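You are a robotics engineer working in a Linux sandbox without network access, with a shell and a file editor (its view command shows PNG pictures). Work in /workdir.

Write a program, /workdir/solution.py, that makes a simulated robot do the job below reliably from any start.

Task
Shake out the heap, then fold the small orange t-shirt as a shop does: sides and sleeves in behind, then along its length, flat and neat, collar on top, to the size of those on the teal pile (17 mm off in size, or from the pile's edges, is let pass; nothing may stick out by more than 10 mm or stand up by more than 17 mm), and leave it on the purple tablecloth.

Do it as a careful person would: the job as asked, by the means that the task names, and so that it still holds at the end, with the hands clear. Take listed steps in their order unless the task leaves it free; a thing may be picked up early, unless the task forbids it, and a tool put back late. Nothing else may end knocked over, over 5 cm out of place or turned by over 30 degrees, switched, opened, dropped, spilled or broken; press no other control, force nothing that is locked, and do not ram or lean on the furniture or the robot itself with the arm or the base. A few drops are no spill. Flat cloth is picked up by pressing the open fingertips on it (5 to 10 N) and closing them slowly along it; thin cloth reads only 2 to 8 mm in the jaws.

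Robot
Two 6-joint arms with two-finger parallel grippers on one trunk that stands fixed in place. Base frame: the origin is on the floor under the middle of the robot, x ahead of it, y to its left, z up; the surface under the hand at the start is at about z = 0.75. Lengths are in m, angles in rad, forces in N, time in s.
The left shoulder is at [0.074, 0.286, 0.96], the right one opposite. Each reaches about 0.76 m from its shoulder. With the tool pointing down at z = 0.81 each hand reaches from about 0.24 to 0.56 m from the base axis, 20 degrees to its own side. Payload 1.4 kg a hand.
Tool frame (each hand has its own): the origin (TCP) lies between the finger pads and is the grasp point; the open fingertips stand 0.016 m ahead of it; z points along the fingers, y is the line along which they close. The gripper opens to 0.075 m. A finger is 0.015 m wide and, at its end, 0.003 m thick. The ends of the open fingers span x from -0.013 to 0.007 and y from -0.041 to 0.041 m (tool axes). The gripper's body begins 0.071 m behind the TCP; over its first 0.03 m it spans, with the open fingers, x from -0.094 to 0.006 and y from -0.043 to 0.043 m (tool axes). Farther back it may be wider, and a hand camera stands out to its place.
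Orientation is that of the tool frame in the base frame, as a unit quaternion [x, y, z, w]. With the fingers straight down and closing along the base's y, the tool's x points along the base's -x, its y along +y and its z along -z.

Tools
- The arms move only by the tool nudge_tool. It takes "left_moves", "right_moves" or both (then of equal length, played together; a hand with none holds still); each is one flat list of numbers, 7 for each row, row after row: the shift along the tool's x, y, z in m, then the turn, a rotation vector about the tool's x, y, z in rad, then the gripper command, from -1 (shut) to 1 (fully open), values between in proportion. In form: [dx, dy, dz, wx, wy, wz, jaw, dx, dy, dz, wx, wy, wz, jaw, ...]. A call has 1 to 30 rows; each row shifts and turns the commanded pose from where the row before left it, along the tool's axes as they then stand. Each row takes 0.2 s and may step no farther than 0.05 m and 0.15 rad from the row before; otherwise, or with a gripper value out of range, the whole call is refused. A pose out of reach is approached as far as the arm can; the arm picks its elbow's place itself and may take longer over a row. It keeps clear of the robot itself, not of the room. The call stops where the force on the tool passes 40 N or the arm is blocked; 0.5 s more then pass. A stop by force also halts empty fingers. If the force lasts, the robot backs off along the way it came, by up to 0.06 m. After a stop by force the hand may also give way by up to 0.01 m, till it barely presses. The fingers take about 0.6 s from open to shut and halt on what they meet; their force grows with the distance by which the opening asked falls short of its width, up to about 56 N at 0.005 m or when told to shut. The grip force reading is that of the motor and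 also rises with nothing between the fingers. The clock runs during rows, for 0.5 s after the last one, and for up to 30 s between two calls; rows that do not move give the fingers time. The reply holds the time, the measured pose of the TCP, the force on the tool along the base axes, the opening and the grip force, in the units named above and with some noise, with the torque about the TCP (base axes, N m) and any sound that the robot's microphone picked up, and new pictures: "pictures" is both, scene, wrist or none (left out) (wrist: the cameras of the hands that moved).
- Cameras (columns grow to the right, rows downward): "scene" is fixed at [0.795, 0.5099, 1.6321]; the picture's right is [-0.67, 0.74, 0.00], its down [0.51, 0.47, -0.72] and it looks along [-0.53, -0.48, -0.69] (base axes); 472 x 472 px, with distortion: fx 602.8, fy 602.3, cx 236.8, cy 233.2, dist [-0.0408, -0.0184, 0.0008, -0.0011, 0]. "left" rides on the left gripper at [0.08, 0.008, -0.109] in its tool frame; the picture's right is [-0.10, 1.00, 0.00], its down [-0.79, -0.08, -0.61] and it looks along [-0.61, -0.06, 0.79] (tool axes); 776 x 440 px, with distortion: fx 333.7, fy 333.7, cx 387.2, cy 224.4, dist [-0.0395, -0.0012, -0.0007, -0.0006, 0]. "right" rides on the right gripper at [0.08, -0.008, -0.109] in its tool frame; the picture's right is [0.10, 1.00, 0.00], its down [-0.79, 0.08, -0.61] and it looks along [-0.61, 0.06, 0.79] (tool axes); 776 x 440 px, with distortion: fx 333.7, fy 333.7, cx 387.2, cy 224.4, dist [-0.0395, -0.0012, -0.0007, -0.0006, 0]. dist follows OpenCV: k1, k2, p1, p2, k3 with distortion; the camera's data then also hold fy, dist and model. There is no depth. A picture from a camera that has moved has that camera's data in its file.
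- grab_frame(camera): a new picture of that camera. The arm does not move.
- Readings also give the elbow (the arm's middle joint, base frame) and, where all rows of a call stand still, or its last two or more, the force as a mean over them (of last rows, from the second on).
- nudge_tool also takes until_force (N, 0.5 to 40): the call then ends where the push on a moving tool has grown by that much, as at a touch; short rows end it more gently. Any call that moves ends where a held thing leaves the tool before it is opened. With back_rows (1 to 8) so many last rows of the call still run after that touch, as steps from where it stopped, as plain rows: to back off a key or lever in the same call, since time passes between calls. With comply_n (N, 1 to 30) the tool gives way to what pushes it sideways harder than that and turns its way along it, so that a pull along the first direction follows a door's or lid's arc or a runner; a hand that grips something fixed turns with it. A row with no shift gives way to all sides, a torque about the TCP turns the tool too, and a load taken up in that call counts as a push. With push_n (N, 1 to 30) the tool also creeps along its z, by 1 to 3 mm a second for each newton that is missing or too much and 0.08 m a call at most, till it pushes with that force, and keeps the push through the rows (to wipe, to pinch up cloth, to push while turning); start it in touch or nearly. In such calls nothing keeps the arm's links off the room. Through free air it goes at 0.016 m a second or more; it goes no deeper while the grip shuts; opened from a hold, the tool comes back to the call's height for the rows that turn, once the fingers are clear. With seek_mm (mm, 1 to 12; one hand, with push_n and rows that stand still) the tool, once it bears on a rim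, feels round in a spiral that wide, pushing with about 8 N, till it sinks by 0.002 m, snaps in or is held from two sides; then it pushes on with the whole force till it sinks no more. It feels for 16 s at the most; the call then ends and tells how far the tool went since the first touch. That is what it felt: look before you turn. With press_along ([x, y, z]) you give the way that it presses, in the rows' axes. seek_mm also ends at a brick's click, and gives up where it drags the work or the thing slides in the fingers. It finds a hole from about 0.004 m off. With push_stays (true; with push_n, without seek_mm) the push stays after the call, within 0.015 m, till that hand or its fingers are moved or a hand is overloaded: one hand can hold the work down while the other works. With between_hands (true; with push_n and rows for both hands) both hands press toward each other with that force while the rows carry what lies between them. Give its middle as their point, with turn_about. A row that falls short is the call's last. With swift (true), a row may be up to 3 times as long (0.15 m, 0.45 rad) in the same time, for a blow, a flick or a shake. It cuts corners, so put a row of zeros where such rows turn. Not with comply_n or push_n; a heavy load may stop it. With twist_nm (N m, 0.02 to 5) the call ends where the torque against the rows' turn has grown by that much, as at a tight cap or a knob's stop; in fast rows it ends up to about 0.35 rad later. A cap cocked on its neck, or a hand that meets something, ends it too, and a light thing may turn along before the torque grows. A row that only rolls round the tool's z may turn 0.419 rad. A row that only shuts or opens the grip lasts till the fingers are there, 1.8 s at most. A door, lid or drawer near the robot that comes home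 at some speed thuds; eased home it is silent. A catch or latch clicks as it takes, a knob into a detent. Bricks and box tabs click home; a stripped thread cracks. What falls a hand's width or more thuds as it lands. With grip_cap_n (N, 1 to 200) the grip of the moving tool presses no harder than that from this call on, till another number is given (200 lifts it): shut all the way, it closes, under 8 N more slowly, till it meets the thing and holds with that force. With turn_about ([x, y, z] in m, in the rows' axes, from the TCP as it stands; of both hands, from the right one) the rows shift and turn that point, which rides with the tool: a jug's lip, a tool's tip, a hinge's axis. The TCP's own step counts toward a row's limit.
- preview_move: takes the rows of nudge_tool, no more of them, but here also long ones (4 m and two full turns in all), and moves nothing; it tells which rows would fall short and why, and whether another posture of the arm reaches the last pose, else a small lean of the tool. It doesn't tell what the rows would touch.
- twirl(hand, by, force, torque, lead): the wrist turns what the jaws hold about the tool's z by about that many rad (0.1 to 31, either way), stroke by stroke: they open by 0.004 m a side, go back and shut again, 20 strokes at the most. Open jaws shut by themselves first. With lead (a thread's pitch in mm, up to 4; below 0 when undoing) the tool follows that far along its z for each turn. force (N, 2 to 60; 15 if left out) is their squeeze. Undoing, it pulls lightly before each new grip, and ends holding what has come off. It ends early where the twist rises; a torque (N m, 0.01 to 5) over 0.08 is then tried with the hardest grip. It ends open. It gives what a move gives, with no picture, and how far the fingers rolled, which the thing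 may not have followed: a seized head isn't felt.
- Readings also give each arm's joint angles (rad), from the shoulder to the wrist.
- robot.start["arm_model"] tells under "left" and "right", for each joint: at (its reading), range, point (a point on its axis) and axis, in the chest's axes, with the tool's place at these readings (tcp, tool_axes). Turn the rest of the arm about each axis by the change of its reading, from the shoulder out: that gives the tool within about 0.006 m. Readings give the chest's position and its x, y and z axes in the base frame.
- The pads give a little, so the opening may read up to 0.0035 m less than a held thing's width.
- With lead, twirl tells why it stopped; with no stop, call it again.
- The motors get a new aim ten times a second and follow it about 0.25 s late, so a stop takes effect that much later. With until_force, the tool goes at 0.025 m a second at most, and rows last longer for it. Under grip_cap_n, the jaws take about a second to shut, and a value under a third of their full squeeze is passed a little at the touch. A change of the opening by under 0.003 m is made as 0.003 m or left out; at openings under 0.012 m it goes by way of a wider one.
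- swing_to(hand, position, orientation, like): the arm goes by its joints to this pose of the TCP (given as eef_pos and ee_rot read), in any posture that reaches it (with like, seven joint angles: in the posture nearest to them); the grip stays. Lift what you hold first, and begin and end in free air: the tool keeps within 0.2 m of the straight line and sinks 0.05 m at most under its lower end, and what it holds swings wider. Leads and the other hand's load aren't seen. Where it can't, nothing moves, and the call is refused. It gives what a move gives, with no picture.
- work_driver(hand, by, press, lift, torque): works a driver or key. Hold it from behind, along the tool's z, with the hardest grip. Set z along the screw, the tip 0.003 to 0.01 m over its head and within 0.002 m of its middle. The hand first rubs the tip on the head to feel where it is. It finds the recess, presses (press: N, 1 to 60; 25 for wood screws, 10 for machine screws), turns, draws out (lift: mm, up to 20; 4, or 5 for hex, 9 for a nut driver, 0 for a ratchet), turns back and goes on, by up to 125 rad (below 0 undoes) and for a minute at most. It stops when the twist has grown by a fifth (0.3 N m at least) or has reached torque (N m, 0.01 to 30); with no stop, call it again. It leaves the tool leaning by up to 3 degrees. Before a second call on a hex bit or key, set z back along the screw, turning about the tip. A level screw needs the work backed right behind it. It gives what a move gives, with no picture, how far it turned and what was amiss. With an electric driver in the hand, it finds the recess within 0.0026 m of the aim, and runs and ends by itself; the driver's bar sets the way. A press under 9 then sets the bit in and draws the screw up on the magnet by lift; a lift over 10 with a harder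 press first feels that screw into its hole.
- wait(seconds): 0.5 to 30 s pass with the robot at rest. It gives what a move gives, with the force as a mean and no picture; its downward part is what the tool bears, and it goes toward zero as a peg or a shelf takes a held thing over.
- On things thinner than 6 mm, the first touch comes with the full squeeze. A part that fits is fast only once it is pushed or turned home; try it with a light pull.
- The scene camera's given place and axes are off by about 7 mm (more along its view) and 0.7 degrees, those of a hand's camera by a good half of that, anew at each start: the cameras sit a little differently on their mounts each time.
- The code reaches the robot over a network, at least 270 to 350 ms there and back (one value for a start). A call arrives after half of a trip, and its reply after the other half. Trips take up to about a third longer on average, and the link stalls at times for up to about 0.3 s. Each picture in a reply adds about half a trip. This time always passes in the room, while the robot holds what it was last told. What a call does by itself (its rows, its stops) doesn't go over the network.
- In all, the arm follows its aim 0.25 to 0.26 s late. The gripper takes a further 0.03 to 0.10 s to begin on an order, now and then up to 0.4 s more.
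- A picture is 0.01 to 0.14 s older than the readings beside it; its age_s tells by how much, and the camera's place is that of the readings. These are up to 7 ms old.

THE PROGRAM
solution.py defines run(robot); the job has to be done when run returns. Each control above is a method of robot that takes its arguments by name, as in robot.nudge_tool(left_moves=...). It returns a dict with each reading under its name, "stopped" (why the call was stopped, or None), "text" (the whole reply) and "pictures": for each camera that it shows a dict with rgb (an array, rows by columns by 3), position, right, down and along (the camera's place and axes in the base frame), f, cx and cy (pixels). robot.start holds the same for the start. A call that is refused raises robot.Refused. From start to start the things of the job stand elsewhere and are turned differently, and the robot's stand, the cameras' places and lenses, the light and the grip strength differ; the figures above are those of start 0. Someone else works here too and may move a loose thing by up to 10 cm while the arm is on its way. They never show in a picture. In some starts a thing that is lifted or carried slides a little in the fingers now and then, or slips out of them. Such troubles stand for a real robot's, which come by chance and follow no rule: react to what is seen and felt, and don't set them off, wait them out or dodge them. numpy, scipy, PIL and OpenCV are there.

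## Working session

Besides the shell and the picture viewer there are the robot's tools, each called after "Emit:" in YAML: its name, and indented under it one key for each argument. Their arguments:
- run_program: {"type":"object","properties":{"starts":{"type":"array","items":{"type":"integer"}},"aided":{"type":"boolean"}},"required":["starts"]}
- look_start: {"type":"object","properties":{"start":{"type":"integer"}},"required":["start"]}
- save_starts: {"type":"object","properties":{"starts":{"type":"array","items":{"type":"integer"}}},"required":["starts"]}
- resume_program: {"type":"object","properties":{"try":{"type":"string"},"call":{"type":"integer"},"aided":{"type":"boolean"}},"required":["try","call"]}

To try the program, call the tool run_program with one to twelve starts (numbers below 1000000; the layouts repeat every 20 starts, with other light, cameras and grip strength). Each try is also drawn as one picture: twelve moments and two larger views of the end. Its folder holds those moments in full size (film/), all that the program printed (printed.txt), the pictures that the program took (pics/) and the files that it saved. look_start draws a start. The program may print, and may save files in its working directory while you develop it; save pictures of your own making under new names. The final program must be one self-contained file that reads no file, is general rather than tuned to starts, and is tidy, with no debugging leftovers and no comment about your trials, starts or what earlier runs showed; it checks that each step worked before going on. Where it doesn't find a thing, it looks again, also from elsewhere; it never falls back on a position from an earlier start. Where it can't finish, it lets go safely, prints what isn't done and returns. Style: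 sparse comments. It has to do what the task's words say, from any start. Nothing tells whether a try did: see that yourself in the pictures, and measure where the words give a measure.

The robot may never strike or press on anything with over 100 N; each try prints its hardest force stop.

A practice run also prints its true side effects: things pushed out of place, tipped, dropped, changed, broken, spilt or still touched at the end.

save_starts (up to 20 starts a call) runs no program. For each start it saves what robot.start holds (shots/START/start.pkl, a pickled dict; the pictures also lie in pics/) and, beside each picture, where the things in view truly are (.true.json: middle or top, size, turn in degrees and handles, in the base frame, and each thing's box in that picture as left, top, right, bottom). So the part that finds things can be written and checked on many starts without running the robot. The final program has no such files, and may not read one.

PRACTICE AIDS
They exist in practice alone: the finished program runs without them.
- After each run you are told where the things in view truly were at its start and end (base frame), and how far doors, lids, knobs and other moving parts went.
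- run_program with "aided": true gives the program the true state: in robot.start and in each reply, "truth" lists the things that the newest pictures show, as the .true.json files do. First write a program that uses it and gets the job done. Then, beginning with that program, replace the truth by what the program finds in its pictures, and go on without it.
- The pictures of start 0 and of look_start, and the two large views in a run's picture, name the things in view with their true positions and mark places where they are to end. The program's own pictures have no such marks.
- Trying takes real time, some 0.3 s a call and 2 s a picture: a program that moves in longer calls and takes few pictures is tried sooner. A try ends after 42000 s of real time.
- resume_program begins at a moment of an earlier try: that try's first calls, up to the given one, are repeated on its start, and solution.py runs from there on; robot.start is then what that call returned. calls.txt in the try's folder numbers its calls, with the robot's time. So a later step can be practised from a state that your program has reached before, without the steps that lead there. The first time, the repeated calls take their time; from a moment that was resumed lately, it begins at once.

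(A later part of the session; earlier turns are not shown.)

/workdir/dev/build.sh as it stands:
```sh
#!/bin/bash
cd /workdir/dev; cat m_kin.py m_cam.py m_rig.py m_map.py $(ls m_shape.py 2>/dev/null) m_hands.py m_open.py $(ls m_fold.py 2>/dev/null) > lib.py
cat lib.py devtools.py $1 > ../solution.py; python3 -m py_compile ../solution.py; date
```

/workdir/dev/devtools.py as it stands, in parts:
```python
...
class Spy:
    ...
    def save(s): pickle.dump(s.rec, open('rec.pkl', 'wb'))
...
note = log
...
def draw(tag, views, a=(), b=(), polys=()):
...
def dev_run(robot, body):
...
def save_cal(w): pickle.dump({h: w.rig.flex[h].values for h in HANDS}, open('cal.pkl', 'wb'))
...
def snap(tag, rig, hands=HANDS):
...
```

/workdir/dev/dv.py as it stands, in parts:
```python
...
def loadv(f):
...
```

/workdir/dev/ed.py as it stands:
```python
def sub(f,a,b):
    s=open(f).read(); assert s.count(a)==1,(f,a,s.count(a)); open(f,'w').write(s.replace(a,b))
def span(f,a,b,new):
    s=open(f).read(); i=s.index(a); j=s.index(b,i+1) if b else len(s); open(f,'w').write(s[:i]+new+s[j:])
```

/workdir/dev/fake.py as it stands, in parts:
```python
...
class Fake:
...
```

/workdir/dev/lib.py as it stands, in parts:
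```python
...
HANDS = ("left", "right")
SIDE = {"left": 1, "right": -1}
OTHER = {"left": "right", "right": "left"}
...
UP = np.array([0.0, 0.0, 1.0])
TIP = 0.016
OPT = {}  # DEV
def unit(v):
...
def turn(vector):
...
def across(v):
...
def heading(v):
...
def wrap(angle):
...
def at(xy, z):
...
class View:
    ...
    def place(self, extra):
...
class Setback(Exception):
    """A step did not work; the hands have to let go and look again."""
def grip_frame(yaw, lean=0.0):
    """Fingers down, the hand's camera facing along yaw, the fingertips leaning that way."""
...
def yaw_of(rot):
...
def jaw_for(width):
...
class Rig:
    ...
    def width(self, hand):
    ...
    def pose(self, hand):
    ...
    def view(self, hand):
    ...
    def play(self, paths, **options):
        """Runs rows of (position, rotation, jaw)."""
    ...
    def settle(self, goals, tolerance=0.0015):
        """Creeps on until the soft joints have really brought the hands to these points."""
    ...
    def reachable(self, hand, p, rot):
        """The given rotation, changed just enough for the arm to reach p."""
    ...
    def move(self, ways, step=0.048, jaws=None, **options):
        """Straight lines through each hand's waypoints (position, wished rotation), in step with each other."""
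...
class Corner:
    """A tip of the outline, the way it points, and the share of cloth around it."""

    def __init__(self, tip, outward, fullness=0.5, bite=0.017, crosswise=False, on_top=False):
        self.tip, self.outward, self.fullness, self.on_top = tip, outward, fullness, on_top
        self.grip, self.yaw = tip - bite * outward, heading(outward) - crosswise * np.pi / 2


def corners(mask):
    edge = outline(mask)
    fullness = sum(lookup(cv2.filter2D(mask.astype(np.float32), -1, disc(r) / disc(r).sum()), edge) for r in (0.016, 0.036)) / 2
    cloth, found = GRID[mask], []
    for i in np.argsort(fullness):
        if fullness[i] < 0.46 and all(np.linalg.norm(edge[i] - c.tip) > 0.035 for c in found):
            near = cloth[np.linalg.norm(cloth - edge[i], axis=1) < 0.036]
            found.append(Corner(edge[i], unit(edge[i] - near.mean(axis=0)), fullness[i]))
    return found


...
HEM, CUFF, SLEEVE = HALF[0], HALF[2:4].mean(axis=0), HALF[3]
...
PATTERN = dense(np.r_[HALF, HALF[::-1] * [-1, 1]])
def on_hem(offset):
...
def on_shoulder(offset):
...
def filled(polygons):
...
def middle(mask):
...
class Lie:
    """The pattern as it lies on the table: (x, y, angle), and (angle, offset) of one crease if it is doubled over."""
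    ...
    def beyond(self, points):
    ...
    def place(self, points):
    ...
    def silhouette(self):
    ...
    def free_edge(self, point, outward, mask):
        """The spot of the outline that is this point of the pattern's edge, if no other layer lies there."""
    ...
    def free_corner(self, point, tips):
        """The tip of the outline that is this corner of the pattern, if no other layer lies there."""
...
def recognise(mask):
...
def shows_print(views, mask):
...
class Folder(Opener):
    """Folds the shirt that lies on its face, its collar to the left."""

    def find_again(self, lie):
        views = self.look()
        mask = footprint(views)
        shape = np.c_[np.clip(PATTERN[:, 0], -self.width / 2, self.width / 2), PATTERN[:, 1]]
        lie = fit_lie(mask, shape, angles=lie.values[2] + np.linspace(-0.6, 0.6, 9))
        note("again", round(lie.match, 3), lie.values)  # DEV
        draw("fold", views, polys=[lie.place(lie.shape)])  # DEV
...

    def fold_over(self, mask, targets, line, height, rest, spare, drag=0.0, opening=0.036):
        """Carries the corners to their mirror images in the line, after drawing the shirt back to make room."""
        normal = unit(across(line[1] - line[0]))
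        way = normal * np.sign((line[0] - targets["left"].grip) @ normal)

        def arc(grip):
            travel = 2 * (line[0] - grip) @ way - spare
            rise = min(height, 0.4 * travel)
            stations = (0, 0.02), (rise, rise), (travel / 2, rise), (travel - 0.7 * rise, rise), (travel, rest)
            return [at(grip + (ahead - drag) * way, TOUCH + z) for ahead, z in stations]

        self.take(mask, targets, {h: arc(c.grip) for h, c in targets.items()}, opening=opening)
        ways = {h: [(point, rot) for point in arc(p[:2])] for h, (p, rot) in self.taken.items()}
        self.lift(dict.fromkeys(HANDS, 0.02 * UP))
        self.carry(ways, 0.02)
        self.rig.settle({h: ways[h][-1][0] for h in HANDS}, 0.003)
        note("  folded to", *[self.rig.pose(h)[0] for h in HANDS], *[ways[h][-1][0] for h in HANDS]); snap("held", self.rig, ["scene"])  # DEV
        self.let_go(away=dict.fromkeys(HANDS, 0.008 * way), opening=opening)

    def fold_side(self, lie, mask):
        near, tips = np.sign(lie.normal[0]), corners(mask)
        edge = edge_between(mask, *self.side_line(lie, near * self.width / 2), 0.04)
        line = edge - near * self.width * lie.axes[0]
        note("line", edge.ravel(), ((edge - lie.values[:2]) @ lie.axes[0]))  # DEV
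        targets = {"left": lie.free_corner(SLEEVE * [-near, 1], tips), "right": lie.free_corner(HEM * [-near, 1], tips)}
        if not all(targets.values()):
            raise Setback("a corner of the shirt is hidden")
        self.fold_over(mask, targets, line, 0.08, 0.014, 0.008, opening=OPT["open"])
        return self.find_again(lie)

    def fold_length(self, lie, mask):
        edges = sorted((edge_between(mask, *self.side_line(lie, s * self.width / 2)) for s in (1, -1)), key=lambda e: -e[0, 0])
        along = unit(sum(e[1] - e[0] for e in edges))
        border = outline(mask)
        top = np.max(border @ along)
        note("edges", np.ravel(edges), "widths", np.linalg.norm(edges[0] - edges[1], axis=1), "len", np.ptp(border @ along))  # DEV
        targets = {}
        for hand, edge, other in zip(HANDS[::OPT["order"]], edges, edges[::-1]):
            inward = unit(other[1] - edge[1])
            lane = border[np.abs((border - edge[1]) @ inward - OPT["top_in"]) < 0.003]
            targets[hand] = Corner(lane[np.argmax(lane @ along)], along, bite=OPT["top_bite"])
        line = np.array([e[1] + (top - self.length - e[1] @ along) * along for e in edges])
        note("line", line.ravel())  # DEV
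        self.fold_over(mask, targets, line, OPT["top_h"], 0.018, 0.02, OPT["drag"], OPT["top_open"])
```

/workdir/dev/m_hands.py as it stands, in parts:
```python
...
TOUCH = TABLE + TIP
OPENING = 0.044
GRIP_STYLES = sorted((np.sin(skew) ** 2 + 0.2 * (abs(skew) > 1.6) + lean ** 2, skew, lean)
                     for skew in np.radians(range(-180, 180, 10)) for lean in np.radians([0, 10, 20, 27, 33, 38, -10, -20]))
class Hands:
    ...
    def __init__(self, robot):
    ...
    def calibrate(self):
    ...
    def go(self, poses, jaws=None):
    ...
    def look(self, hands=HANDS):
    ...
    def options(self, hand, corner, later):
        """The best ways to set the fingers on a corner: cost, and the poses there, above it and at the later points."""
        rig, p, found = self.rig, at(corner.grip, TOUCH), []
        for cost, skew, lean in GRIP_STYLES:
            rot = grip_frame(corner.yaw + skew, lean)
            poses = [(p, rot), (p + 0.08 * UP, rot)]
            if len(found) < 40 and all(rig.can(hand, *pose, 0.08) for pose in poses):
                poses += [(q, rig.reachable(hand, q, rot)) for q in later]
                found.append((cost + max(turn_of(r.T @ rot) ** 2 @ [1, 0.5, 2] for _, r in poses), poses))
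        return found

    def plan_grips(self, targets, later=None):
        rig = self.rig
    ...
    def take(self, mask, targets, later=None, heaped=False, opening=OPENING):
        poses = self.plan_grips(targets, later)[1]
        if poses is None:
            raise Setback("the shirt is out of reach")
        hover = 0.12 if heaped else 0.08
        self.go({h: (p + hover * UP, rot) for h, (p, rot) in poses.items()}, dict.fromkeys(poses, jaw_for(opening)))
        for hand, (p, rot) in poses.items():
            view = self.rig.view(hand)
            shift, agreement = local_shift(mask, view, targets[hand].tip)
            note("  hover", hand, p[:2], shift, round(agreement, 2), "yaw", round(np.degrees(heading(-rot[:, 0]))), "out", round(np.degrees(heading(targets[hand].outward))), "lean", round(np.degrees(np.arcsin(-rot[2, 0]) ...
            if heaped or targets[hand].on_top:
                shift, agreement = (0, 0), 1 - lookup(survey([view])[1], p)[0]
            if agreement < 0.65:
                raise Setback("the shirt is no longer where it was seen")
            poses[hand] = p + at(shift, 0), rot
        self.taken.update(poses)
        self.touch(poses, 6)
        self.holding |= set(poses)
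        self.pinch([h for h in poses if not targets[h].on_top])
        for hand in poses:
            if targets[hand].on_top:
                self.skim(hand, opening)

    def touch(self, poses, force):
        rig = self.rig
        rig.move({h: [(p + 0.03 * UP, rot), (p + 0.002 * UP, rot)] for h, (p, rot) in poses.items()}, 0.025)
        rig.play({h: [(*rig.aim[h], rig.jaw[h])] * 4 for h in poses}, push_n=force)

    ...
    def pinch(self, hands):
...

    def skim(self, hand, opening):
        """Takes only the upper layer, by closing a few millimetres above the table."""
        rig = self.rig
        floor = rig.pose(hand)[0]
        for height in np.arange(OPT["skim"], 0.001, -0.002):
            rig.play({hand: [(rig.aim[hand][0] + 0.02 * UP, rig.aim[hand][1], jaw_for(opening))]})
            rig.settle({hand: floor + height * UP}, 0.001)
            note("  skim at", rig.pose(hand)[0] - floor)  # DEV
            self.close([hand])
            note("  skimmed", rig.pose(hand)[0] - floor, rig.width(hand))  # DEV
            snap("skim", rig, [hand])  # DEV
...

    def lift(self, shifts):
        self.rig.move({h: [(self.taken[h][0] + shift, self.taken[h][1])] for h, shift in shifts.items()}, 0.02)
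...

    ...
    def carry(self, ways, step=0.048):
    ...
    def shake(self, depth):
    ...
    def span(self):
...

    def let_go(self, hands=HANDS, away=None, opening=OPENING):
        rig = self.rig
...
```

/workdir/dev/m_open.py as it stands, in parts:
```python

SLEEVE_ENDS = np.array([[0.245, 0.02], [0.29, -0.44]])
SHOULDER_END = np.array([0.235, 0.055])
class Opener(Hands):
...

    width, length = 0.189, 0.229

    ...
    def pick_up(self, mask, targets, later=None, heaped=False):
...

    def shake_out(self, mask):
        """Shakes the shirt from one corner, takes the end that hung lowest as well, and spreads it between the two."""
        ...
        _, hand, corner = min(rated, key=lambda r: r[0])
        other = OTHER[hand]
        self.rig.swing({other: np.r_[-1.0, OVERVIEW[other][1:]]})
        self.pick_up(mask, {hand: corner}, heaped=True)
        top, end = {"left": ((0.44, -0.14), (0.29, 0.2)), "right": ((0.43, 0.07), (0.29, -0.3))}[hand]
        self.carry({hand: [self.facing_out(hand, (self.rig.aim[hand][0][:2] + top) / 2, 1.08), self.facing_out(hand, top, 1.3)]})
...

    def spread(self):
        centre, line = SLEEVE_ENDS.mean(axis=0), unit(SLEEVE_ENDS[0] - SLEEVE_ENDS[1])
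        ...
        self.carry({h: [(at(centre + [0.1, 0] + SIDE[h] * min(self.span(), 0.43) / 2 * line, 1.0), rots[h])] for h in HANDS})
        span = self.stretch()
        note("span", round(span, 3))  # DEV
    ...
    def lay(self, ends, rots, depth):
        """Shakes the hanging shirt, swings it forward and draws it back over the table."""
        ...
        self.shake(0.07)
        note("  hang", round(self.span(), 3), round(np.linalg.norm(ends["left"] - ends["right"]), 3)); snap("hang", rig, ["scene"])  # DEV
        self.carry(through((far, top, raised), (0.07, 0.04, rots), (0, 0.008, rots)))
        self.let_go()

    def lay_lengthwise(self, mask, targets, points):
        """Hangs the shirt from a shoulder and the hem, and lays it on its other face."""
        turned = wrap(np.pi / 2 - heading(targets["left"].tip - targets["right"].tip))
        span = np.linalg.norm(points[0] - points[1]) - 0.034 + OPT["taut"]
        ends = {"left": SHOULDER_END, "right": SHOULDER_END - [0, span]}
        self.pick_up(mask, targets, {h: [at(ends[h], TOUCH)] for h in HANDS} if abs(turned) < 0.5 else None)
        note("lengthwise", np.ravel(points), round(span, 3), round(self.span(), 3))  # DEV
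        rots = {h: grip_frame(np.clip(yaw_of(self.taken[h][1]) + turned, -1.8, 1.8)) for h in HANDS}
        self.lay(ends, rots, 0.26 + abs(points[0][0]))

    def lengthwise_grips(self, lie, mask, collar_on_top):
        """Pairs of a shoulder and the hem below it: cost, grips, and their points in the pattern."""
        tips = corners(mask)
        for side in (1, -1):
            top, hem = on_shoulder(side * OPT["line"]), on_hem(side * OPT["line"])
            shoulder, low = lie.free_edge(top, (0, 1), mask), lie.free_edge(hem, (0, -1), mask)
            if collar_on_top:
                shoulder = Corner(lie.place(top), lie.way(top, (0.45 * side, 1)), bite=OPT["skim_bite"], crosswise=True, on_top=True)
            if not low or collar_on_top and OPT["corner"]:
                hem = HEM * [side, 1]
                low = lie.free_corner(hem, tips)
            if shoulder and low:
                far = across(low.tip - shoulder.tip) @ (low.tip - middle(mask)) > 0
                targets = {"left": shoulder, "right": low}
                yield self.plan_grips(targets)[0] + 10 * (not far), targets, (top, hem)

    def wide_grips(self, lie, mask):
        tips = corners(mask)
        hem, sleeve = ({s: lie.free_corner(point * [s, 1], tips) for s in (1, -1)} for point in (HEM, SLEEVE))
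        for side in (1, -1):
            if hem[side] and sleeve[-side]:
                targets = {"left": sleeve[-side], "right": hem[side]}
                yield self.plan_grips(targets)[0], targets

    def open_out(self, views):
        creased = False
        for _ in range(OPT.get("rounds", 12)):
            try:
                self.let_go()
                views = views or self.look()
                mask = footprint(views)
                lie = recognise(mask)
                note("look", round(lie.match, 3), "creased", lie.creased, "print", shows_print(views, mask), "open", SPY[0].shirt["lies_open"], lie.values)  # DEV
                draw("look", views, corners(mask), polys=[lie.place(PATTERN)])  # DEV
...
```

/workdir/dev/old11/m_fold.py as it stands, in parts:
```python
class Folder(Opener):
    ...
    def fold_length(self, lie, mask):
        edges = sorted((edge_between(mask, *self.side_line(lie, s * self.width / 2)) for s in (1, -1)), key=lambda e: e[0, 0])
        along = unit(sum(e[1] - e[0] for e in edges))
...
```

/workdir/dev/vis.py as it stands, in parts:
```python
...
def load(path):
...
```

View /workdir/pics/a.png

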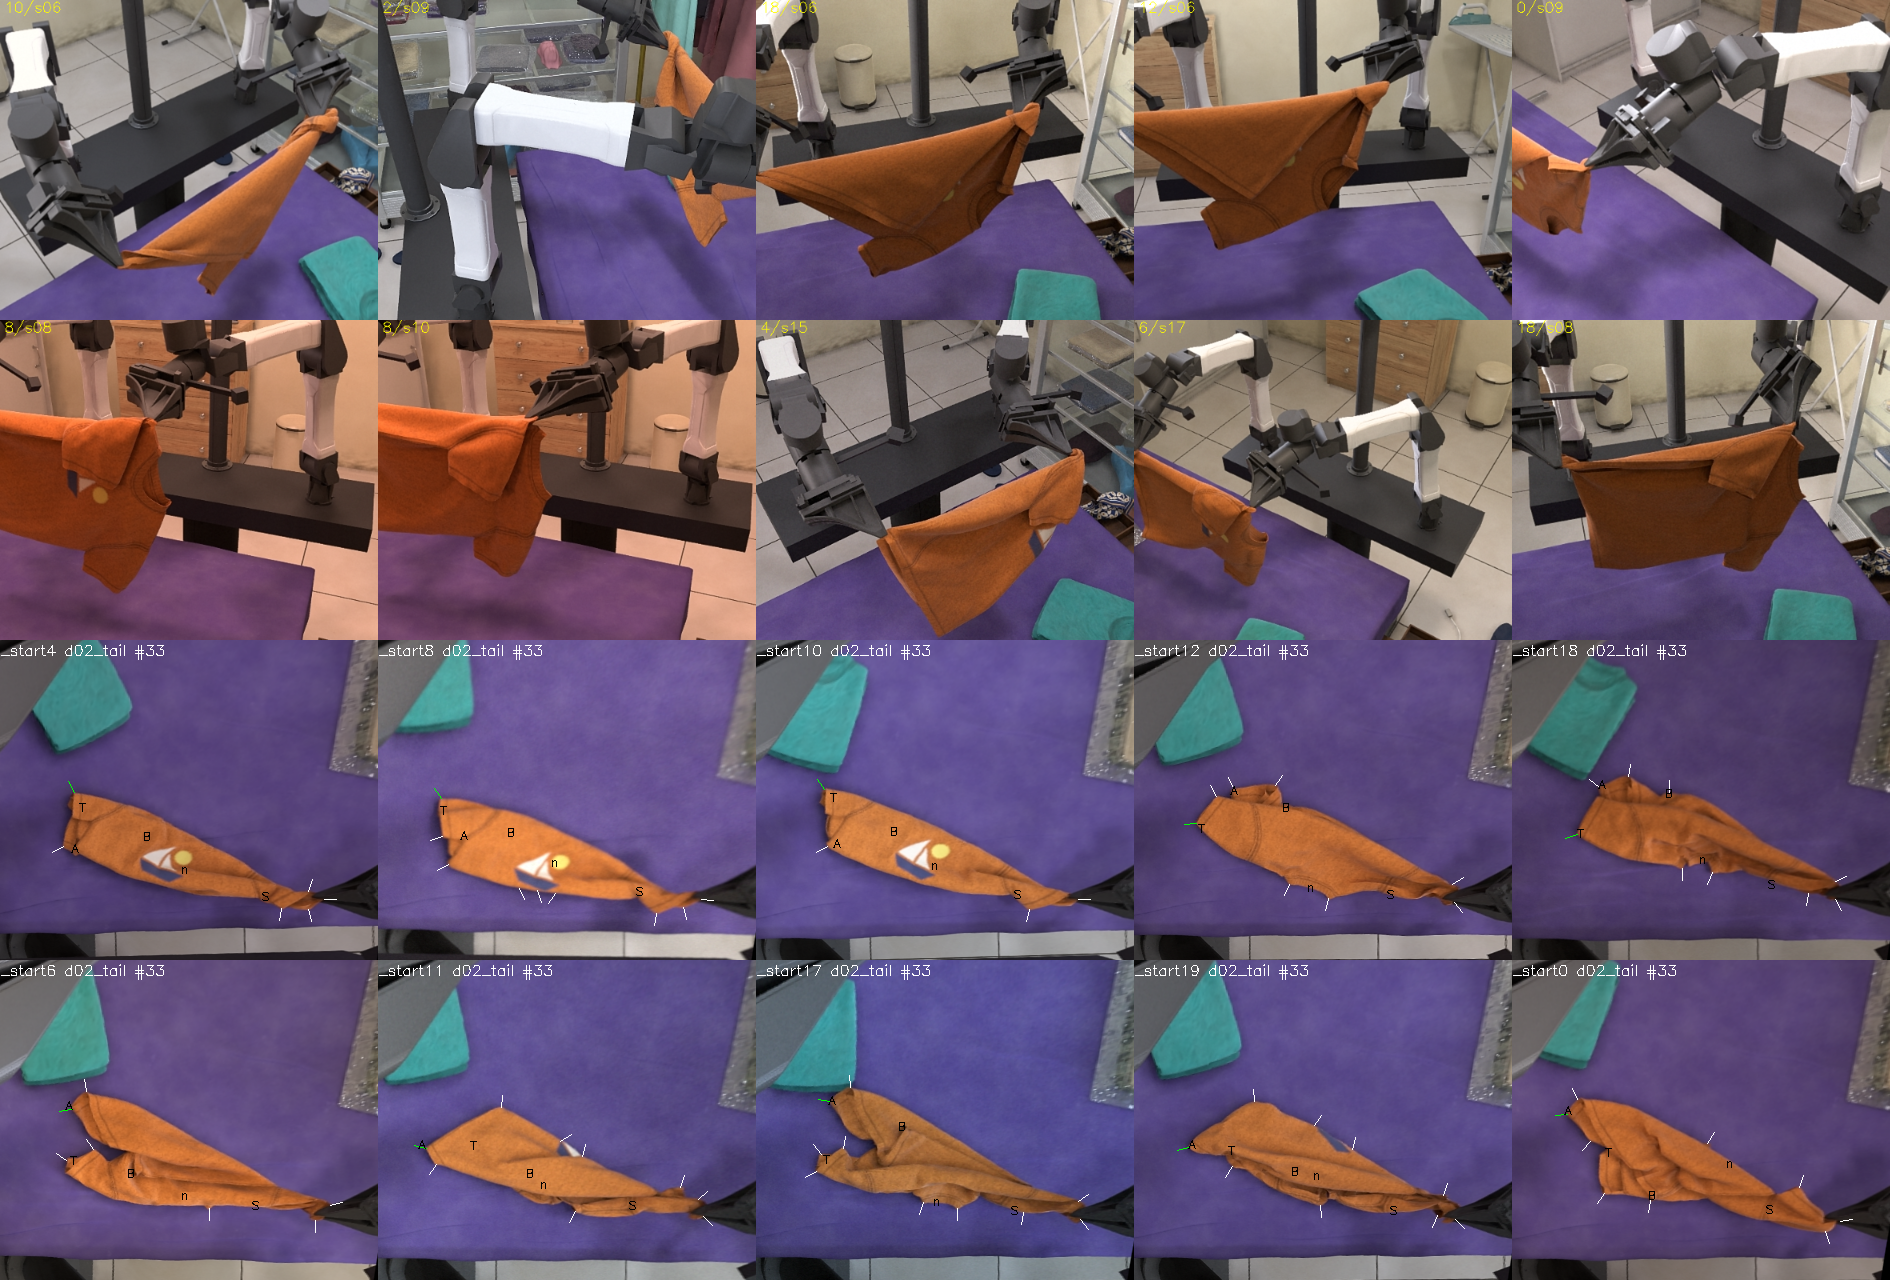

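```bash
cd /workdir/dev; mkdir -p old12; cp m_*.py old12/; python3 - <<'E'
from ed import *
span('m_map.py','    def __init__(self, tip','\n\ndef corners','''    def __init__(self, tip, outward, fullness=0.5, bite=0.017, crosswise=False):
        self.tip, self.outward, self.fullness = tip, outward, fullness
        self.grip, self.yaw = tip - bite * outward, heading(outward) - crosswise * np.pi / 2
''')
sub('m_hands.py','if heaped or targets[hand].on_top:','if heaped:')
span('m_hands.py','        self.pinch([h for h in poses if','    def touch','        self.pinch(poses)\n\n')
span('m_hands.py','    def skim','    def lift','')
sub('m_hands.py','0.2 * (abs(skew) > 1.6)','0.05 * (abs(skew) > 1.6)')
sub('m_hands.py','''                poses += [(q, rig.reachable(hand, q, rot)) for q in later]
''','''                try:
                    poses += [(q, rig.reachable(hand, q, rot)) for q in later]
                except Setback:
                    continue
''')
span('m_hands.py','    def let_go',None,'''    def let_go(self, away=(0, 0), opening=OPENING):
        rig = self.rig
        hands, self.holding = self.holding, set()
        if hands:
            rig.play({h: [(*rig.aim[h], jaw_for(opening))] for h in hands})
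            rig.move({h: [(rig.aim[h][0] + at(away, z), rig.aim[h][1]) for z in (0.005, 0.08)] for h in hands}, 0.02)
''')
span('m_open.py','SLEEVE_ENDS =','    width, length','''WIDE_ENDS = np.array([[0.245, 0.03], [0.28, -0.43]])
SHOULDER_END, TO_HEM = np.array([0.228, -0.25]), unit([0.04, 1])


class Opener(Hands):
    """Gets the shirt from a heap to lying on its face, collar to the right, the near side folded in."""

''')
span('m_open.py','    def shake_out','        other = OTHER','''    def shake_out(self, mask, tips):
        """Shakes the shirt from one corner, takes the end that hung lowest as well, and spreads it between the two."""
        rated = [(c.fullness - np.linalg.norm(c.tip - middle(mask)) + 0.03 * self.plan_grips({h: c})[0] + 0.1 * (h == "left"), h, c)
                 for c in tips for h in HANDS]
        _, hand, corner = min(rated, key=lambda r: r[0])
''')
sub('m_open.py','"right": ((0.43, 0.07), (0.29, -0.3))','"right": ((0.37, 0.06), (0.3, -0.33))')
span('m_open.py','    def spread','        span = self.stretch','''    def untwisted(self):
        """The hands' rotations once the cloth between them runs from right to left."""
        turned = wrap(np.pi / 2 - heading(self.rig.aim["left"][0] - self.rig.aim["right"][0]))
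        return {h: grip_frame(np.clip(yaw_of(self.rig.aim[h][1]) + turned, *YAW_RANGE[h])) for h in HANDS}

    def spread(self, tilt=0):
        centre, line, rots = WIDE_ENDS.mean(axis=0), unit(WIDE_ENDS[0] - WIDE_ENDS[1]), self.untwisted()
        if tilt:
            self.carry({"left": [(np.array([0.42, -0.04, 1.33]), rots["left"])], "right": [(np.array([0.36, -0.27, 0.98]), rots["right"])]})
            self.shake(0.07)
        self.carry({h: [(at(centre + [0.12, 0] + SIDE[h] * min(self.span(), 0.43) / 2 * line, 1.05), rots[h])] for h in HANDS})
''')
sub('m_open.py','SHOULDER_END, TO_HEM =','YAW_RANGE = {"left": (-1.8, 1.0), "right": (-1.6, 1.6)}\nSHOULDER_END, TO_HEM =')
sub('m_open.py','''        self.let_go()

    def lay_lengthwise''','''        self.let_go(-OPT["lay_back"] * forward, OPT["lay_open"])

    def lay_lengthwise''')
sub('m_open.py','; snap("hang", rig, ["scene"])','')
span('m_open.py','        turned = wrap(np.pi / 2 - heading(targets',None,'''        span = np.linalg.norm(points[0] - points[1]) - 0.034 + OPT["taut"]
        ends = {"left": SHOULDER_END + span * TO_HEM, "right": SHOULDER_END}
        square = unit(targets["left"].tip - targets["right"].tip) @ TO_HEM > 0.9
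        self.pick_up(mask, targets, {h: [at(ends[h], TOUCH)] for h in HANDS} if square else None)
        note("lengthwise", np.ravel(points), round(span, 3), round(self.span(), 3))  # DEV
        self.lay(ends, self.untwisted(), 0.26 + abs(points[0][0]))

    def lengthwise_grips(self, lie, mask):
        """Pairs of a shoulder and the hem below it: cost, grips, and their points in the pattern."""
        for side in (1, -1):
            top, hem = on_shoulder(side * OPT["line"]), on_hem(side * OPT["line"])
            low = lie.free_edge(hem, (0, -1), mask)
            if not low:
                top, hem = on_shoulder(side * OPT["line0"]), HEM * [side, 1]
                low = lie.free_corner(hem, corners(mask))
            shoulder = lie.free_edge(top, (0, 1), mask)
            if shoulder and low and across(shoulder.tip - low.tip) @ (low.tip - middle(mask)) > 0:
                targets = {"left": low, "right": shoulder}
                yield self.plan_grips(targets)[0], targets, (top, hem)

    def diagonal_grips(self, lie, mask):
        tips = corners(mask)
        for side in (1, -1):
            targets = {"left": lie.free_corner(HEM * [side, 1], tips), "right": lie.free_corner(SLEEVE * [-side, 1], tips)}
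            if all(targets.values()) and abs(lie.beyond(HEM * [side, 1])) > 0.06:
                yield self.plan_grips(targets)[0], targets

    def open_out(self, views):
        creased = False
        for _ in range(OPT.get("rounds", 12)):
            try:
                self.let_go()
                views = views or self.look()
                mask = footprint(views)
                lie = recognise(mask)
                note("look", round(lie.match, 3), "creased", lie.creased, "print", shows_print(views, mask), "open", SPY[0].shirt["lies_open"], lie.values)  # DEV
                draw("look", views, corners(mask), polys=[lie.place(PATTERN)])  # DEV
                known = lie.match > 0.84
                if creased and lie.match > 0.88 and abs(lie.normal[0]) > 0.98 and not shows_print(views, mask):
                    return lie, mask
                creased = False
                if _ == OPT["rounds"] - 1: break  # DEV
                cost, *grips = min(self.lengthwise_grips(lie, mask), key=lambda g: g[0], default=(np.inf,))
                wide_cost, *wide = min(self.diagonal_grips(lie, mask), key=lambda g: g[0], default=(np.inf,))
                tips = corners(mask)
                sleeves = [c for s in (1, -1) if known and (c := lie.free_corner(SLEEVE * [s, 1], tips))]
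                if known and cost < np.inf:
                    self.lay_lengthwise(mask, *grips)
                    creased = grips[1][0][0] == grips[1][1][0]
                elif known and wide_cost < np.inf:
                    self.pick_up(mask, *wide)
                    self.spread(OPT["tilt"])
                else:
                    self.shake_out(mask, sleeves or tips[:8])
            except Setback as setback:
                note("SETBACK", setback)  # DEV
            views = None
        raise Setback("the shirt would not lie open")
''')
span('m_fold.py','    """Folds the shirt that','        mask = footprint','''    """Folds the shirt that lies on its face, its collar to the right."""

    def inspect(self, centre, reach):
        """Pictures from above both ends of the folded shirt, and from the usual places."""
        self.go({h: (at(centre + [0, SIDE[h] * reach], 1.02), grip_frame(-SIDE[h] * 1.3, 0.55)) for h in HANDS}, dict.fromkeys(HANDS, -1.0))
        close = [self.rig.view(h) for h in HANDS]
        return self.look() + close

    def find_again(self, lie):
        views = self.inspect(lie.place([0, -0.21]), 0.16)
''')
span('m_fold.py','    def fold_over','    def fold_side','''    def fold_over(self, mask, targets, line, height, rest, spare, opening, tilt, sweep):
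        """Carries the corners to their mirror images in the line."""
        rig = self.rig
        normal = unit(across(line[1] - line[0]))
        way = normal * np.sign((line[0] - targets["left"].grip) @ normal)

        def arc(grip):
            travel = 2 * (line[0] - grip) @ way - spare
            rise = np.clip(0.4 * travel, 0.03, height)
            run = min(rise, 0.3 * travel)
            stations = (run, rise), (travel / 2, rise), (travel - 0.7 * run, rise), (travel, rest)
            return [at(grip + ahead * way, TOUCH + z) for ahead, z in stations]

        def tilted(point, rot, share):
            change = turn(at(across(way), 0) * tilt * share)
            return point + (change - np.eye(3)) @ UP * TIP, change @ rot

        self.take(mask, targets, {h: arc(c.grip) for h, c in targets.items()}, opening=opening)
        note("  widths", [rig.width(h) for h in HANDS]); snap("pinched", rig)  # DEV
        ways = {h: [tilted(point, rot, share) for point, share in zip(arc(p[:2]), (0.1, 0.5, 0.9, 1))] for h, (p, rot) in self.taken.items()}
        self.lift(dict.fromkeys(HANDS, at(0.008 * way, 0.02)))
        self.carry(ways, 0.02)
        rig.settle({h: ways[h][-1][0] for h in HANDS}, 0.003)
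        note("  folded to", *[rig.pose(h)[0] for h in HANDS], *[ways[h][-1][0] for h in HANDS]); draw("held", [rig.view(h) for h in HANDS])  # DEV
        self.let_go(sweep * way, 0.028)

''')
span('m_fold.py','        targets = {"left": lie.free_corner(SLEEVE','        return self.find_again','''        targets = {"left": lie.free_corner(HEM * [-near, 1], tips), "right": lie.free_corner(SLEEVE * [-near, 1], tips)}
        if not all(targets.values()):
            raise Setback("a corner of the shirt is hidden")
        outward = -near * lie.axes[0]
        hem = lie.free_edge(HEM * [-near, 1] + [0, 0.018], (-near, 0), mask)
        targets = {"left": Corner(hem.tip, outward, bite=OPT["bite"], crosswise=True),
                   "right": Corner(targets["right"].tip + 0.006 * -lie.axes[1], outward, bite=OPT["bite"] + 0.004, crosswise=True)}
        self.fold_over(mask, targets, line, 0.08, 0.016, 0.018 + OPT["open"], OPT["open"], OPT["side_tilt"], 0.035)
''')
sub('m_fold.py','key=lambda e: -e[0, 0])','key=lambda e: e[0, 0])')
sub('m_fold.py','HANDS[::OPT["order"]]','HANDS')
sub('m_fold.py','bite=OPT["top_bite"])','bite=OPT["top_bite"], crosswise=OPT["top_cross"])')
sub('m_fold.py','0.018, 0.02, OPT["drag"], OPT["top_open"])','0.018, OPT["top_spare"], OPT["top_open"], OPT["top_tilt"], OPT["top_sweep"])')
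E
cat > e7.py <<'E'
def options(k):
    i=[4,6,8,10,11,12,17,18,19,0,1,2].index(k); c=i%2; o=[0.028,0.036][i//2%2]
    OPT.update(rounds=8, taut=[0.0,0.012][i//2%2], line=0.102, line0=[0.11,0.145][i%2], tilt=i//2%2, lay_back=[0,0.01][i//3%2], lay_open=[0.044,0.022][i//3%2],
      open=[0.028,0.036][i%2], bite=[0.010,0.013][i%2], side_tilt=[0.9,0.5,0][i%3],
      top_in=0.018, top_cross=c, top_bite=[0.016,0.013][c], top_open=o, top_h=[0.06,0.09][i//6%2], top_spare=[0.03,o-0.005][c], top_tilt=[0,0.3][i//4%2], top_sweep=0.03)
def body(robot,k):
    options(k); note(OPT)
    w=Folder(robot); v=w.calibrate(); save_cal(w)
    lie,mask=w.open_out(v)
    lie,mask=w.fold_side(lie,mask); note('strip',SPY[0].shirt)
    w.fold_length(lie,mask)
    draw('end',w.inspect(lie.place([0,-0.33]),0.13)); note('end',SPY[0].shirt)
def run(robot): dev_run(robot,body)
E
cat > t1.py <<'E'
from fake import *
from lib import *
import time,sys
np.set_printoptions(suppress=True,precision=3)
src=open('e7.py').read(); draw=lambda *a,**k:None; note=lib.note=print; lib.snap=save_cal=draw
class S: shirt=dict(lies_open=0,neck=[0,0,1])
SPY=lib.SPY=[S]; exec(src); options(int(sys.argv[1])); OPT.update(eval('dict(%s)'%sys.argv[2])); options=draw
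lib.calibrate=lambda *a:0; lib.local_shift=lambda *a:(np.zeros(2),1); lib.survey=lambda *a:np.zeros((2,400,540),bool)
tri=lambda *p:filled([np.array(p)])
clip=lambda a,b:np.c_[np.clip(PATTERN[:,0],a,b),PATTERN[:,1]]
L=Lie(PATTERN,[0.315,-0.29,np.pi-0.04,0,0.093]).silhouette()
M=[tri([0.33,0.24],[0.3,0.08],[0.44,0.1]),tri([0.3,-0.2],[0.4,-0.2],[0.38,0.12]),Lie(PATTERN,[0.14,-0.215,np.pi/2+0.08,np.pi/2,-0.115]).silhouette(),np.load('diag.npy'),L,L,
 Lie(clip(-0.095,0.095),[0.315,-0.29,np.pi-0.04]).silhouette()]
footprint=lib.footprint=lambda *a:M.pop(0)
lib.shows_print=lambda *a:len(M)==2
Folder.stretch=lambda s:0.47
body(Fake(verbose=len(sys.argv)>3),0)
print(time.process_time())
E
./build.sh e7.py; python3 -c "
from dv import *
np.save('diag.npy',footprint(loadv('012_start6/d04')[0]))"; python3 t1.py 10 "" v | tail -n +18 | grep -v "^[1-5] " | cut -c1-170;  python3 t1.py 11 "" | tail -n 14
```

```text
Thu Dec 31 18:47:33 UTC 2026
12 r[0.37 0.06 1.3 ] z[ 0.6  0.7 -0.2] x[-0.2 -0.2 -1. ] gap 0.25 cam 0.14
6 r[0.37 0.06 1.3 ] z[ 0.6  0.7 -0.2] x[-0.2 -0.2 -1. ] gap 0.33 cam 0.42
17 r[ 0.3  -0.33  0.88] z[-0.  0. -1.] x[-0.6  0.8  0. ] gap 0.34 cam 0.24
7 l[0.43 0.22 1.3 ] z[ 0.5 -0.7 -0.4] x[-0.1 -0.5  0.8] gap 0.55 cam 0.66
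12 l[0.38 0.1  0.85] z[ 0. -0. -1.] x[-0.1 -1.   0. ] gap 0.28 cam 0.21
  hover left [0.378 0.103] [0. 0.] 1 yaw 85 out 85 lean 0
6 l[0.37 0.01 1.05] z[ 0.2 -0.1 -1. ] x[-0.5 -0.8  0. ] r[ 0.4  -0.41  1.05] z[ 0.2 -0.1 -1. ] x[-0.7  0.7 -0.2] gap 0.27 cam 0.21
span 0.47
12 l[0.5  0.05 1.18] z[ 0.9 -0.3 -0.4] x[-0.4 -0.9 -0.2] r[ 0.54 -0.41  1.18] z[ 0.9 -0.1 -0.3] x[-0.1  0.6 -0.8] gap 0.29 cam 0.32
6 l[0.5  0.05 1.18] z[ 0.9 -0.3 -0.4] x[-0.4 -0.9 -0.2] r[ 0.54 -0.41  1.18] z[ 0.9 -0.1 -0.3] x[-0.1  0.6 -0.8] gap 0.34 cam 0.32
  hang 0.47 0.47
15 l[0.24 0.03 0.77] z[-0.1  0.1 -1. ] x[-0.5 -0.8 -0. ] r[ 0.28 -0.43  0.77] z[ 0.  0. -1.] x[-0.8  0.7  0. ] gap 0.30 cam 0.13
17 l[0.43 0.22 1.3 ] z[ 0.5 -0.7 -0.4] x[-0.1 -0.5  0.8] r[ 0.35 -0.36  1.11] z[ 0.6  0.6 -0.6] x[0.6 0.2 0.8] gap 0.29 cam 0.22
look 1.0 creased True print False open 0 [ 0.14  -0.215  1.651  1.571 -0.115]
16 l[ 0.54 -0.04  0.85] z[ 0.6  0.1 -0.8] x[-0.8 -0.1 -0.6] r[ 0.28 -0.44  0.85] z[ 0. -0. -1.] x[0.4 0.9 0. ] gap 0.28 cam 0.13
  hover left [ 0.535 -0.039] [0. 0.] 1 yaw 10 out 50 lean 38
  hover right [ 0.281 -0.439] [0. 0.] 1 yaw -116 out -116 lean 0
12 l[ 0.42 -0.04  1.33] z[ 0.7 -0.7 -0.3] x[-0.7 -0.7 -0.1] r[ 0.36 -0.27  0.98] z[ 0. -0. -1.] x[-0.1  1.  -0. ] gap 0.21 cam 0.13
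6 l[ 0.42 -0.04  1.33] z[ 0.7 -0.7 -0.3] x[-0.7 -0.7 -0.1] r[ 0.36 -0.27  0.98] z[ 0. -0. -1.] x[-0.1  1.  -0. ] gap 0.25 cam 0.27
8 l[0.37 0.01 1.05] z[ 0.2 -0.2 -1. ] x[-0.7 -0.7 -0. ] r[ 0.4  -0.41  1.05] z[ 0.2 -0.1 -1. ] x[-0.1  1.  -0.1] gap 0.22 cam 0.35
span 0.47
11 l[0.5  0.05 1.18] z[ 0.9 -0.2 -0.4] x[-0.3 -0.8 -0.5] r[ 0.54 -0.41  1.18] z[ 0.9 -0.1 -0.4] x[ 0.1  1.  -0.2] gap 0.29 cam 0.32
6 l[0.5  0.05 1.18] z[ 0.9 -0.2 -0.4] x[-0.3 -0.8 -0.5] r[ 0.54 -0.41  1.18] z[ 0.9 -0.1 -0.4] x[ 0.1  1.  -0.2] gap 0.30 cam 0.36
  hang 0.47 0.47
16 l[0.24 0.03 0.77] z[-0.2  0.3 -1. ] x[-0.7 -0.7 -0. ] r[ 0.28 -0.43  0.77] z[ 0. -0. -1.] x[-0.1  1.  -0. ] gap 0.28 cam 0.12
15 l[0.43 0.22 1.3 ] z[ 0.5 -0.7 -0.4] x[-0.1 -0.5  0.8] r[ 0.35 -0.36  1.11] z[ 0.6  0.6 -0.6] x[0.6 0.2 0.8] gap 0.27 cam 0.23
look 0.941 creased True print False open 0 [ 0.08  -0.396  2.499  0.824 -0.212]
25 l[0.23 0.02 0.85] z[-0.1  0.2 -1. ] x[-0.3  0.9  0.2] r[ 0.53 -0.17  0.85] z[ 0.1 -0.1 -1. ] x[-0.8  0.5 -0.2] gap 0.10 cam 0.19
  hover left [0.231 0.02 ] [0. 0.] 1 yaw -73 out 107 lean -10
  hover right [ 0.529 -0.167] [0. 0.] 1 yaw -32 out -32 lean 10
lengthwise [ 0.145 -0.043  0.155 -0.42 ] 0.355 0.352
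20 l[0.54 0.09 1.25] z[ 1.  -0.3 -0. ] x[ 0.3  1.  -0.1] r[ 0.53 -0.26  1.25] z[ 1.   0.  -0.3] x[-0.  1.  0.] gap 0.07 cam 0.17
6 l[0.54 0.09 1.25] z[ 1.  -0.3 -0. ] x[ 0.3  1.  -0.1] r[ 0.53 -0.26  1.25] z[ 1.   0.  -0.3] x[-0.  1.  0.] gap 0.19 cam 0.43
  hang 0.355 0.355
18 l[0.24 0.11 0.77] z[-0.1  0.1 -1. ] x[0.2 1.  0.1] r[ 0.23 -0.25  0.77] z[-0.1 -0.  -1. ] x[ 0.  1. -0.] gap 0.13 cam 0.13
29 l[0.43 0.22 1.3 ] z[ 0.5 -0.7 -0.4] x[-0.1 -0.5  0.8] r[ 0.35 -0.36  1.11] z[ 0.6  0.6 -0.6] x[0.6 0.2 0.8] gap 0.13 cam 0.21
look 0.977 creased True print True open 0 [ 0.306 -0.29   3.077  0.024  0.084]
11 l[0.43 0.11 0.85] z[ 0. -0. -1.] x[-0.2 -1.   0. ] r[ 0.41 -0.26  0.85] z[ 0.  0. -1.] x[0.1 1.  0. ] gap 0.18 cam 0.21
  hover left [0.434 0.109] [0. 0.] 1 yaw 76 out 86 lean 0
  hover right [ 0.41  -0.259] [0. 0.] 1 yaw -94 out -94 lean 0
lengthwise [-0.102 -0.022 -0.102 -0.42 ] 0.376 0.369
14 l[0.54 0.11 1.21] z[ 1.  -0.2 -0.2] x[-0.3 -0.9 -0.3] r[ 0.53 -0.26  1.21] z[ 0.9  0.  -0.4] x[-0.  1.  0.] gap 0.18 cam 0.21
6 l[0.54 0.11 1.21] z[ 1.  -0.2 -0.2] x[-0.3 -0.9 -0.3] r[ 0.53 -0.26  1.21] z[ 0.9  0.  -0.4] x[-0.  1.  0.] gap 0.22 cam 0.39
  hang 0.376 0.376
17 l[0.24 0.13 0.77] z[-0.1  0.1 -1. ] x[-0.5 -0.8 -0. ] r[ 0.23 -0.25  0.77] z[-0.1 -0.  -1. ] x[-0.  1. -0.] gap 0.18 cam 0.13
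13 l[0.43 0.22 1.3 ] z[ 0.5 -0.7 -0.4] x[-0.1 -0.5  0.8] r[ 0.35 -0.36  1.11] z[ 0.6  0.6 -0.6] x[0.6 0.2 0.8] gap 0.18 cam 0.23
look 0.977 creased True print False open 0 [ 0.306 -0.29   3.077  0.024  0.084]
line [ 0.239  0.135  0.223 -0.255] [0.094 0.085]
28 l[0.47 0.1  0.85] z[-0.  0. -1.] x[0.1 1.  0. ] r[ 0.55 -0.19  0.85] z[ 0.  0. -1.] x[0.1 1.  0. ] gap 0.10 cam 0.21
  hover left [0.473 0.102] [0. 0.] 1 yaw -94 out -4 lean 0
  hover right [ 0.553 -0.189] [0. 0.] 1 yaw -94 out -4 lean 0
  widths [0.002, 0.002]
15 l[0.42 0.1  0.78] z[ 0.8 -0.  -0.6] x[0.1 1.  0. ] r[ 0.32 -0.18  0.78] z[ 0.3 -0.3 -0.9] x[-0.   1.  -0.3] gap 0.06 cam 0.10
  folded to [0.422 0.104 0.776] [ 0.319 -0.179  0.776] [0.422 0.104 0.776] [ 0.319 -0.179  0.776]
6 l[0.39 0.11 0.86] z[ 0.8 -0.  -0.6] x[0.1 1.  0. ] r[ 0.28 -0.18  0.86] z[ 0.3 -0.2 -0.9] x[-0.2  0.9 -0.3] gap 0.07 cam 0.10
20 l[0.32 0.08 1.02] z[ 0.1 -0.5 -0.9] x[-0.2  0.8 -0.5] r[ 0.32 -0.24  1.02] z[ 0.1  0.5 -0.9] x[-0.2 -0.8 -0.5] gap 0.08 cam 0.18
30 l[0.43 0.22 1.3 ] z[ 0.5 -0.7 -0.4] x[-0.1 -0.5  0.8] r[ 0.35 -0.36  1.11] z[ 0.6  0.6 -0.6] x[0.6 0.2 0.8] gap 0.23 cam 0.32
again 0.995 [ 0.315 -0.29   3.102]
strip {'lies_open': 0, 'neck': [0, 0, 1]}
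edges [ 0.237  0.133  0.221 -0.256  0.427  0.126  0.411 -0.264] widths [0.19 0.19] len 0.4292878773793144
line [ 0.229 -0.065  0.419 -0.073]
30 l[ 0.24 -0.26  0.85] z[ 0.1 -0.5 -0.8] x[-0.1  0.8 -0.5] r[ 0.39 -0.27  0.87] z[-0.3  0.2 -0.9] x[-0.8  0.5  0.3] gap 0.04 cam 0.14
  hover left [ 0.241 -0.265] [0. 0.] 1 yaw -82 out -92 lean 33
  hover right [ 0.391 -0.269] [0. 0.] 1 yaw -22 out -92 lean -20
  widths [0.002, 0.002]
21 l[0.26 0.1  0.78] z[ 0.1 -0.5 -0.8] x[-0.1  0.8 -0.5] r[0.41 0.09 0.78] z[-0.2  0.3 -0.9] x[-0.9  0.3  0.3] gap 0.04 cam 0.08
  folded to [0.255 0.101 0.784] [0.405 0.093 0.784] [0.255 0.101 0.784] [0.405 0.093 0.784]
6 l[0.26 0.13 0.86] z[ 0.1 -0.5 -0.8] x[-0.1  0.8 -0.5] r[0.41 0.12 0.86] z[-0.1  0.4 -0.9] x[-0.9  0.3  0.2] gap 0.03 cam 0.09
15 l[0.33 0.17 1.02] z[ 0.1 -0.5 -0.9] x[-0.2  0.8 -0.5] r[ 0.33 -0.09  1.02] z[ 0.1  0.5 -0.9] x[-0.2 -0.8 -0.5] gap 0.03 cam 0.16
30 l[0.43 0.22 1.3 ] z[ 0.5 -0.7 -0.4] x[-0.1 -0.5  0.8] r[ 0.35 -0.36  1.11] z[ 0.6  0.6 -0.6] x[0.6 0.2 0.8] gap 0.18 cam 0.32
end {'lies_open': 0, 'neck': [0, 0, 1]}
11.789606052
  widths [0.002, 0.002]
  folded to [0.416 0.104 0.78 ] [ 0.312 -0.179  0.78 ] [0.416 0.104 0.78 ] [ 0.312 -0.179  0.78 ]
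again 0.995 [ 0.315 -0.29   3.102]
strip {'lies_open': 0, 'neck': [0, 0, 1]}
edges [ 0.237  0.133  0.221 -0.256  0.427  0.126  0.411 -0.264] widths [0.19 0.19] len 0.4292878773793144
line [ 0.229 -0.065  0.419 -0.073]
  hover left [ 0.241 -0.262] [0. 0.] 1 yaw -82 out -92 lean 33
  hover right [ 0.391 -0.266] [0. 0.] 1 yaw -82 out -92 lean 0
  widths [0.002, 0.002]
  folded to [0.255 0.104 0.783] [0.405 0.096 0.783] [0.255 0.104 0.783] [0.405 0.096 0.783]
6 l[0.26 0.13 0.86] z[ 0.1 -0.8 -0.6] x[-0.1  0.6 -0.8] r[0.41 0.13 0.86] z[ 0.2 -0.  -1. ] x[-0.5  0.8 -0.1] gap 0.02 cam 0.05
19 l[0.33 0.17 1.02] z[ 0.1 -0.5 -0.9] x[-0.2  0.8 -0.5] r[ 0.33 -0.09  1.02] z[ 0.1  0.5 -0.9] x[-0.2 -0.8 -0.5] gap -0.00 cam 0.12
end {'lies_open': 0, 'neck': [0, 0, 1]}
13.213876133
```

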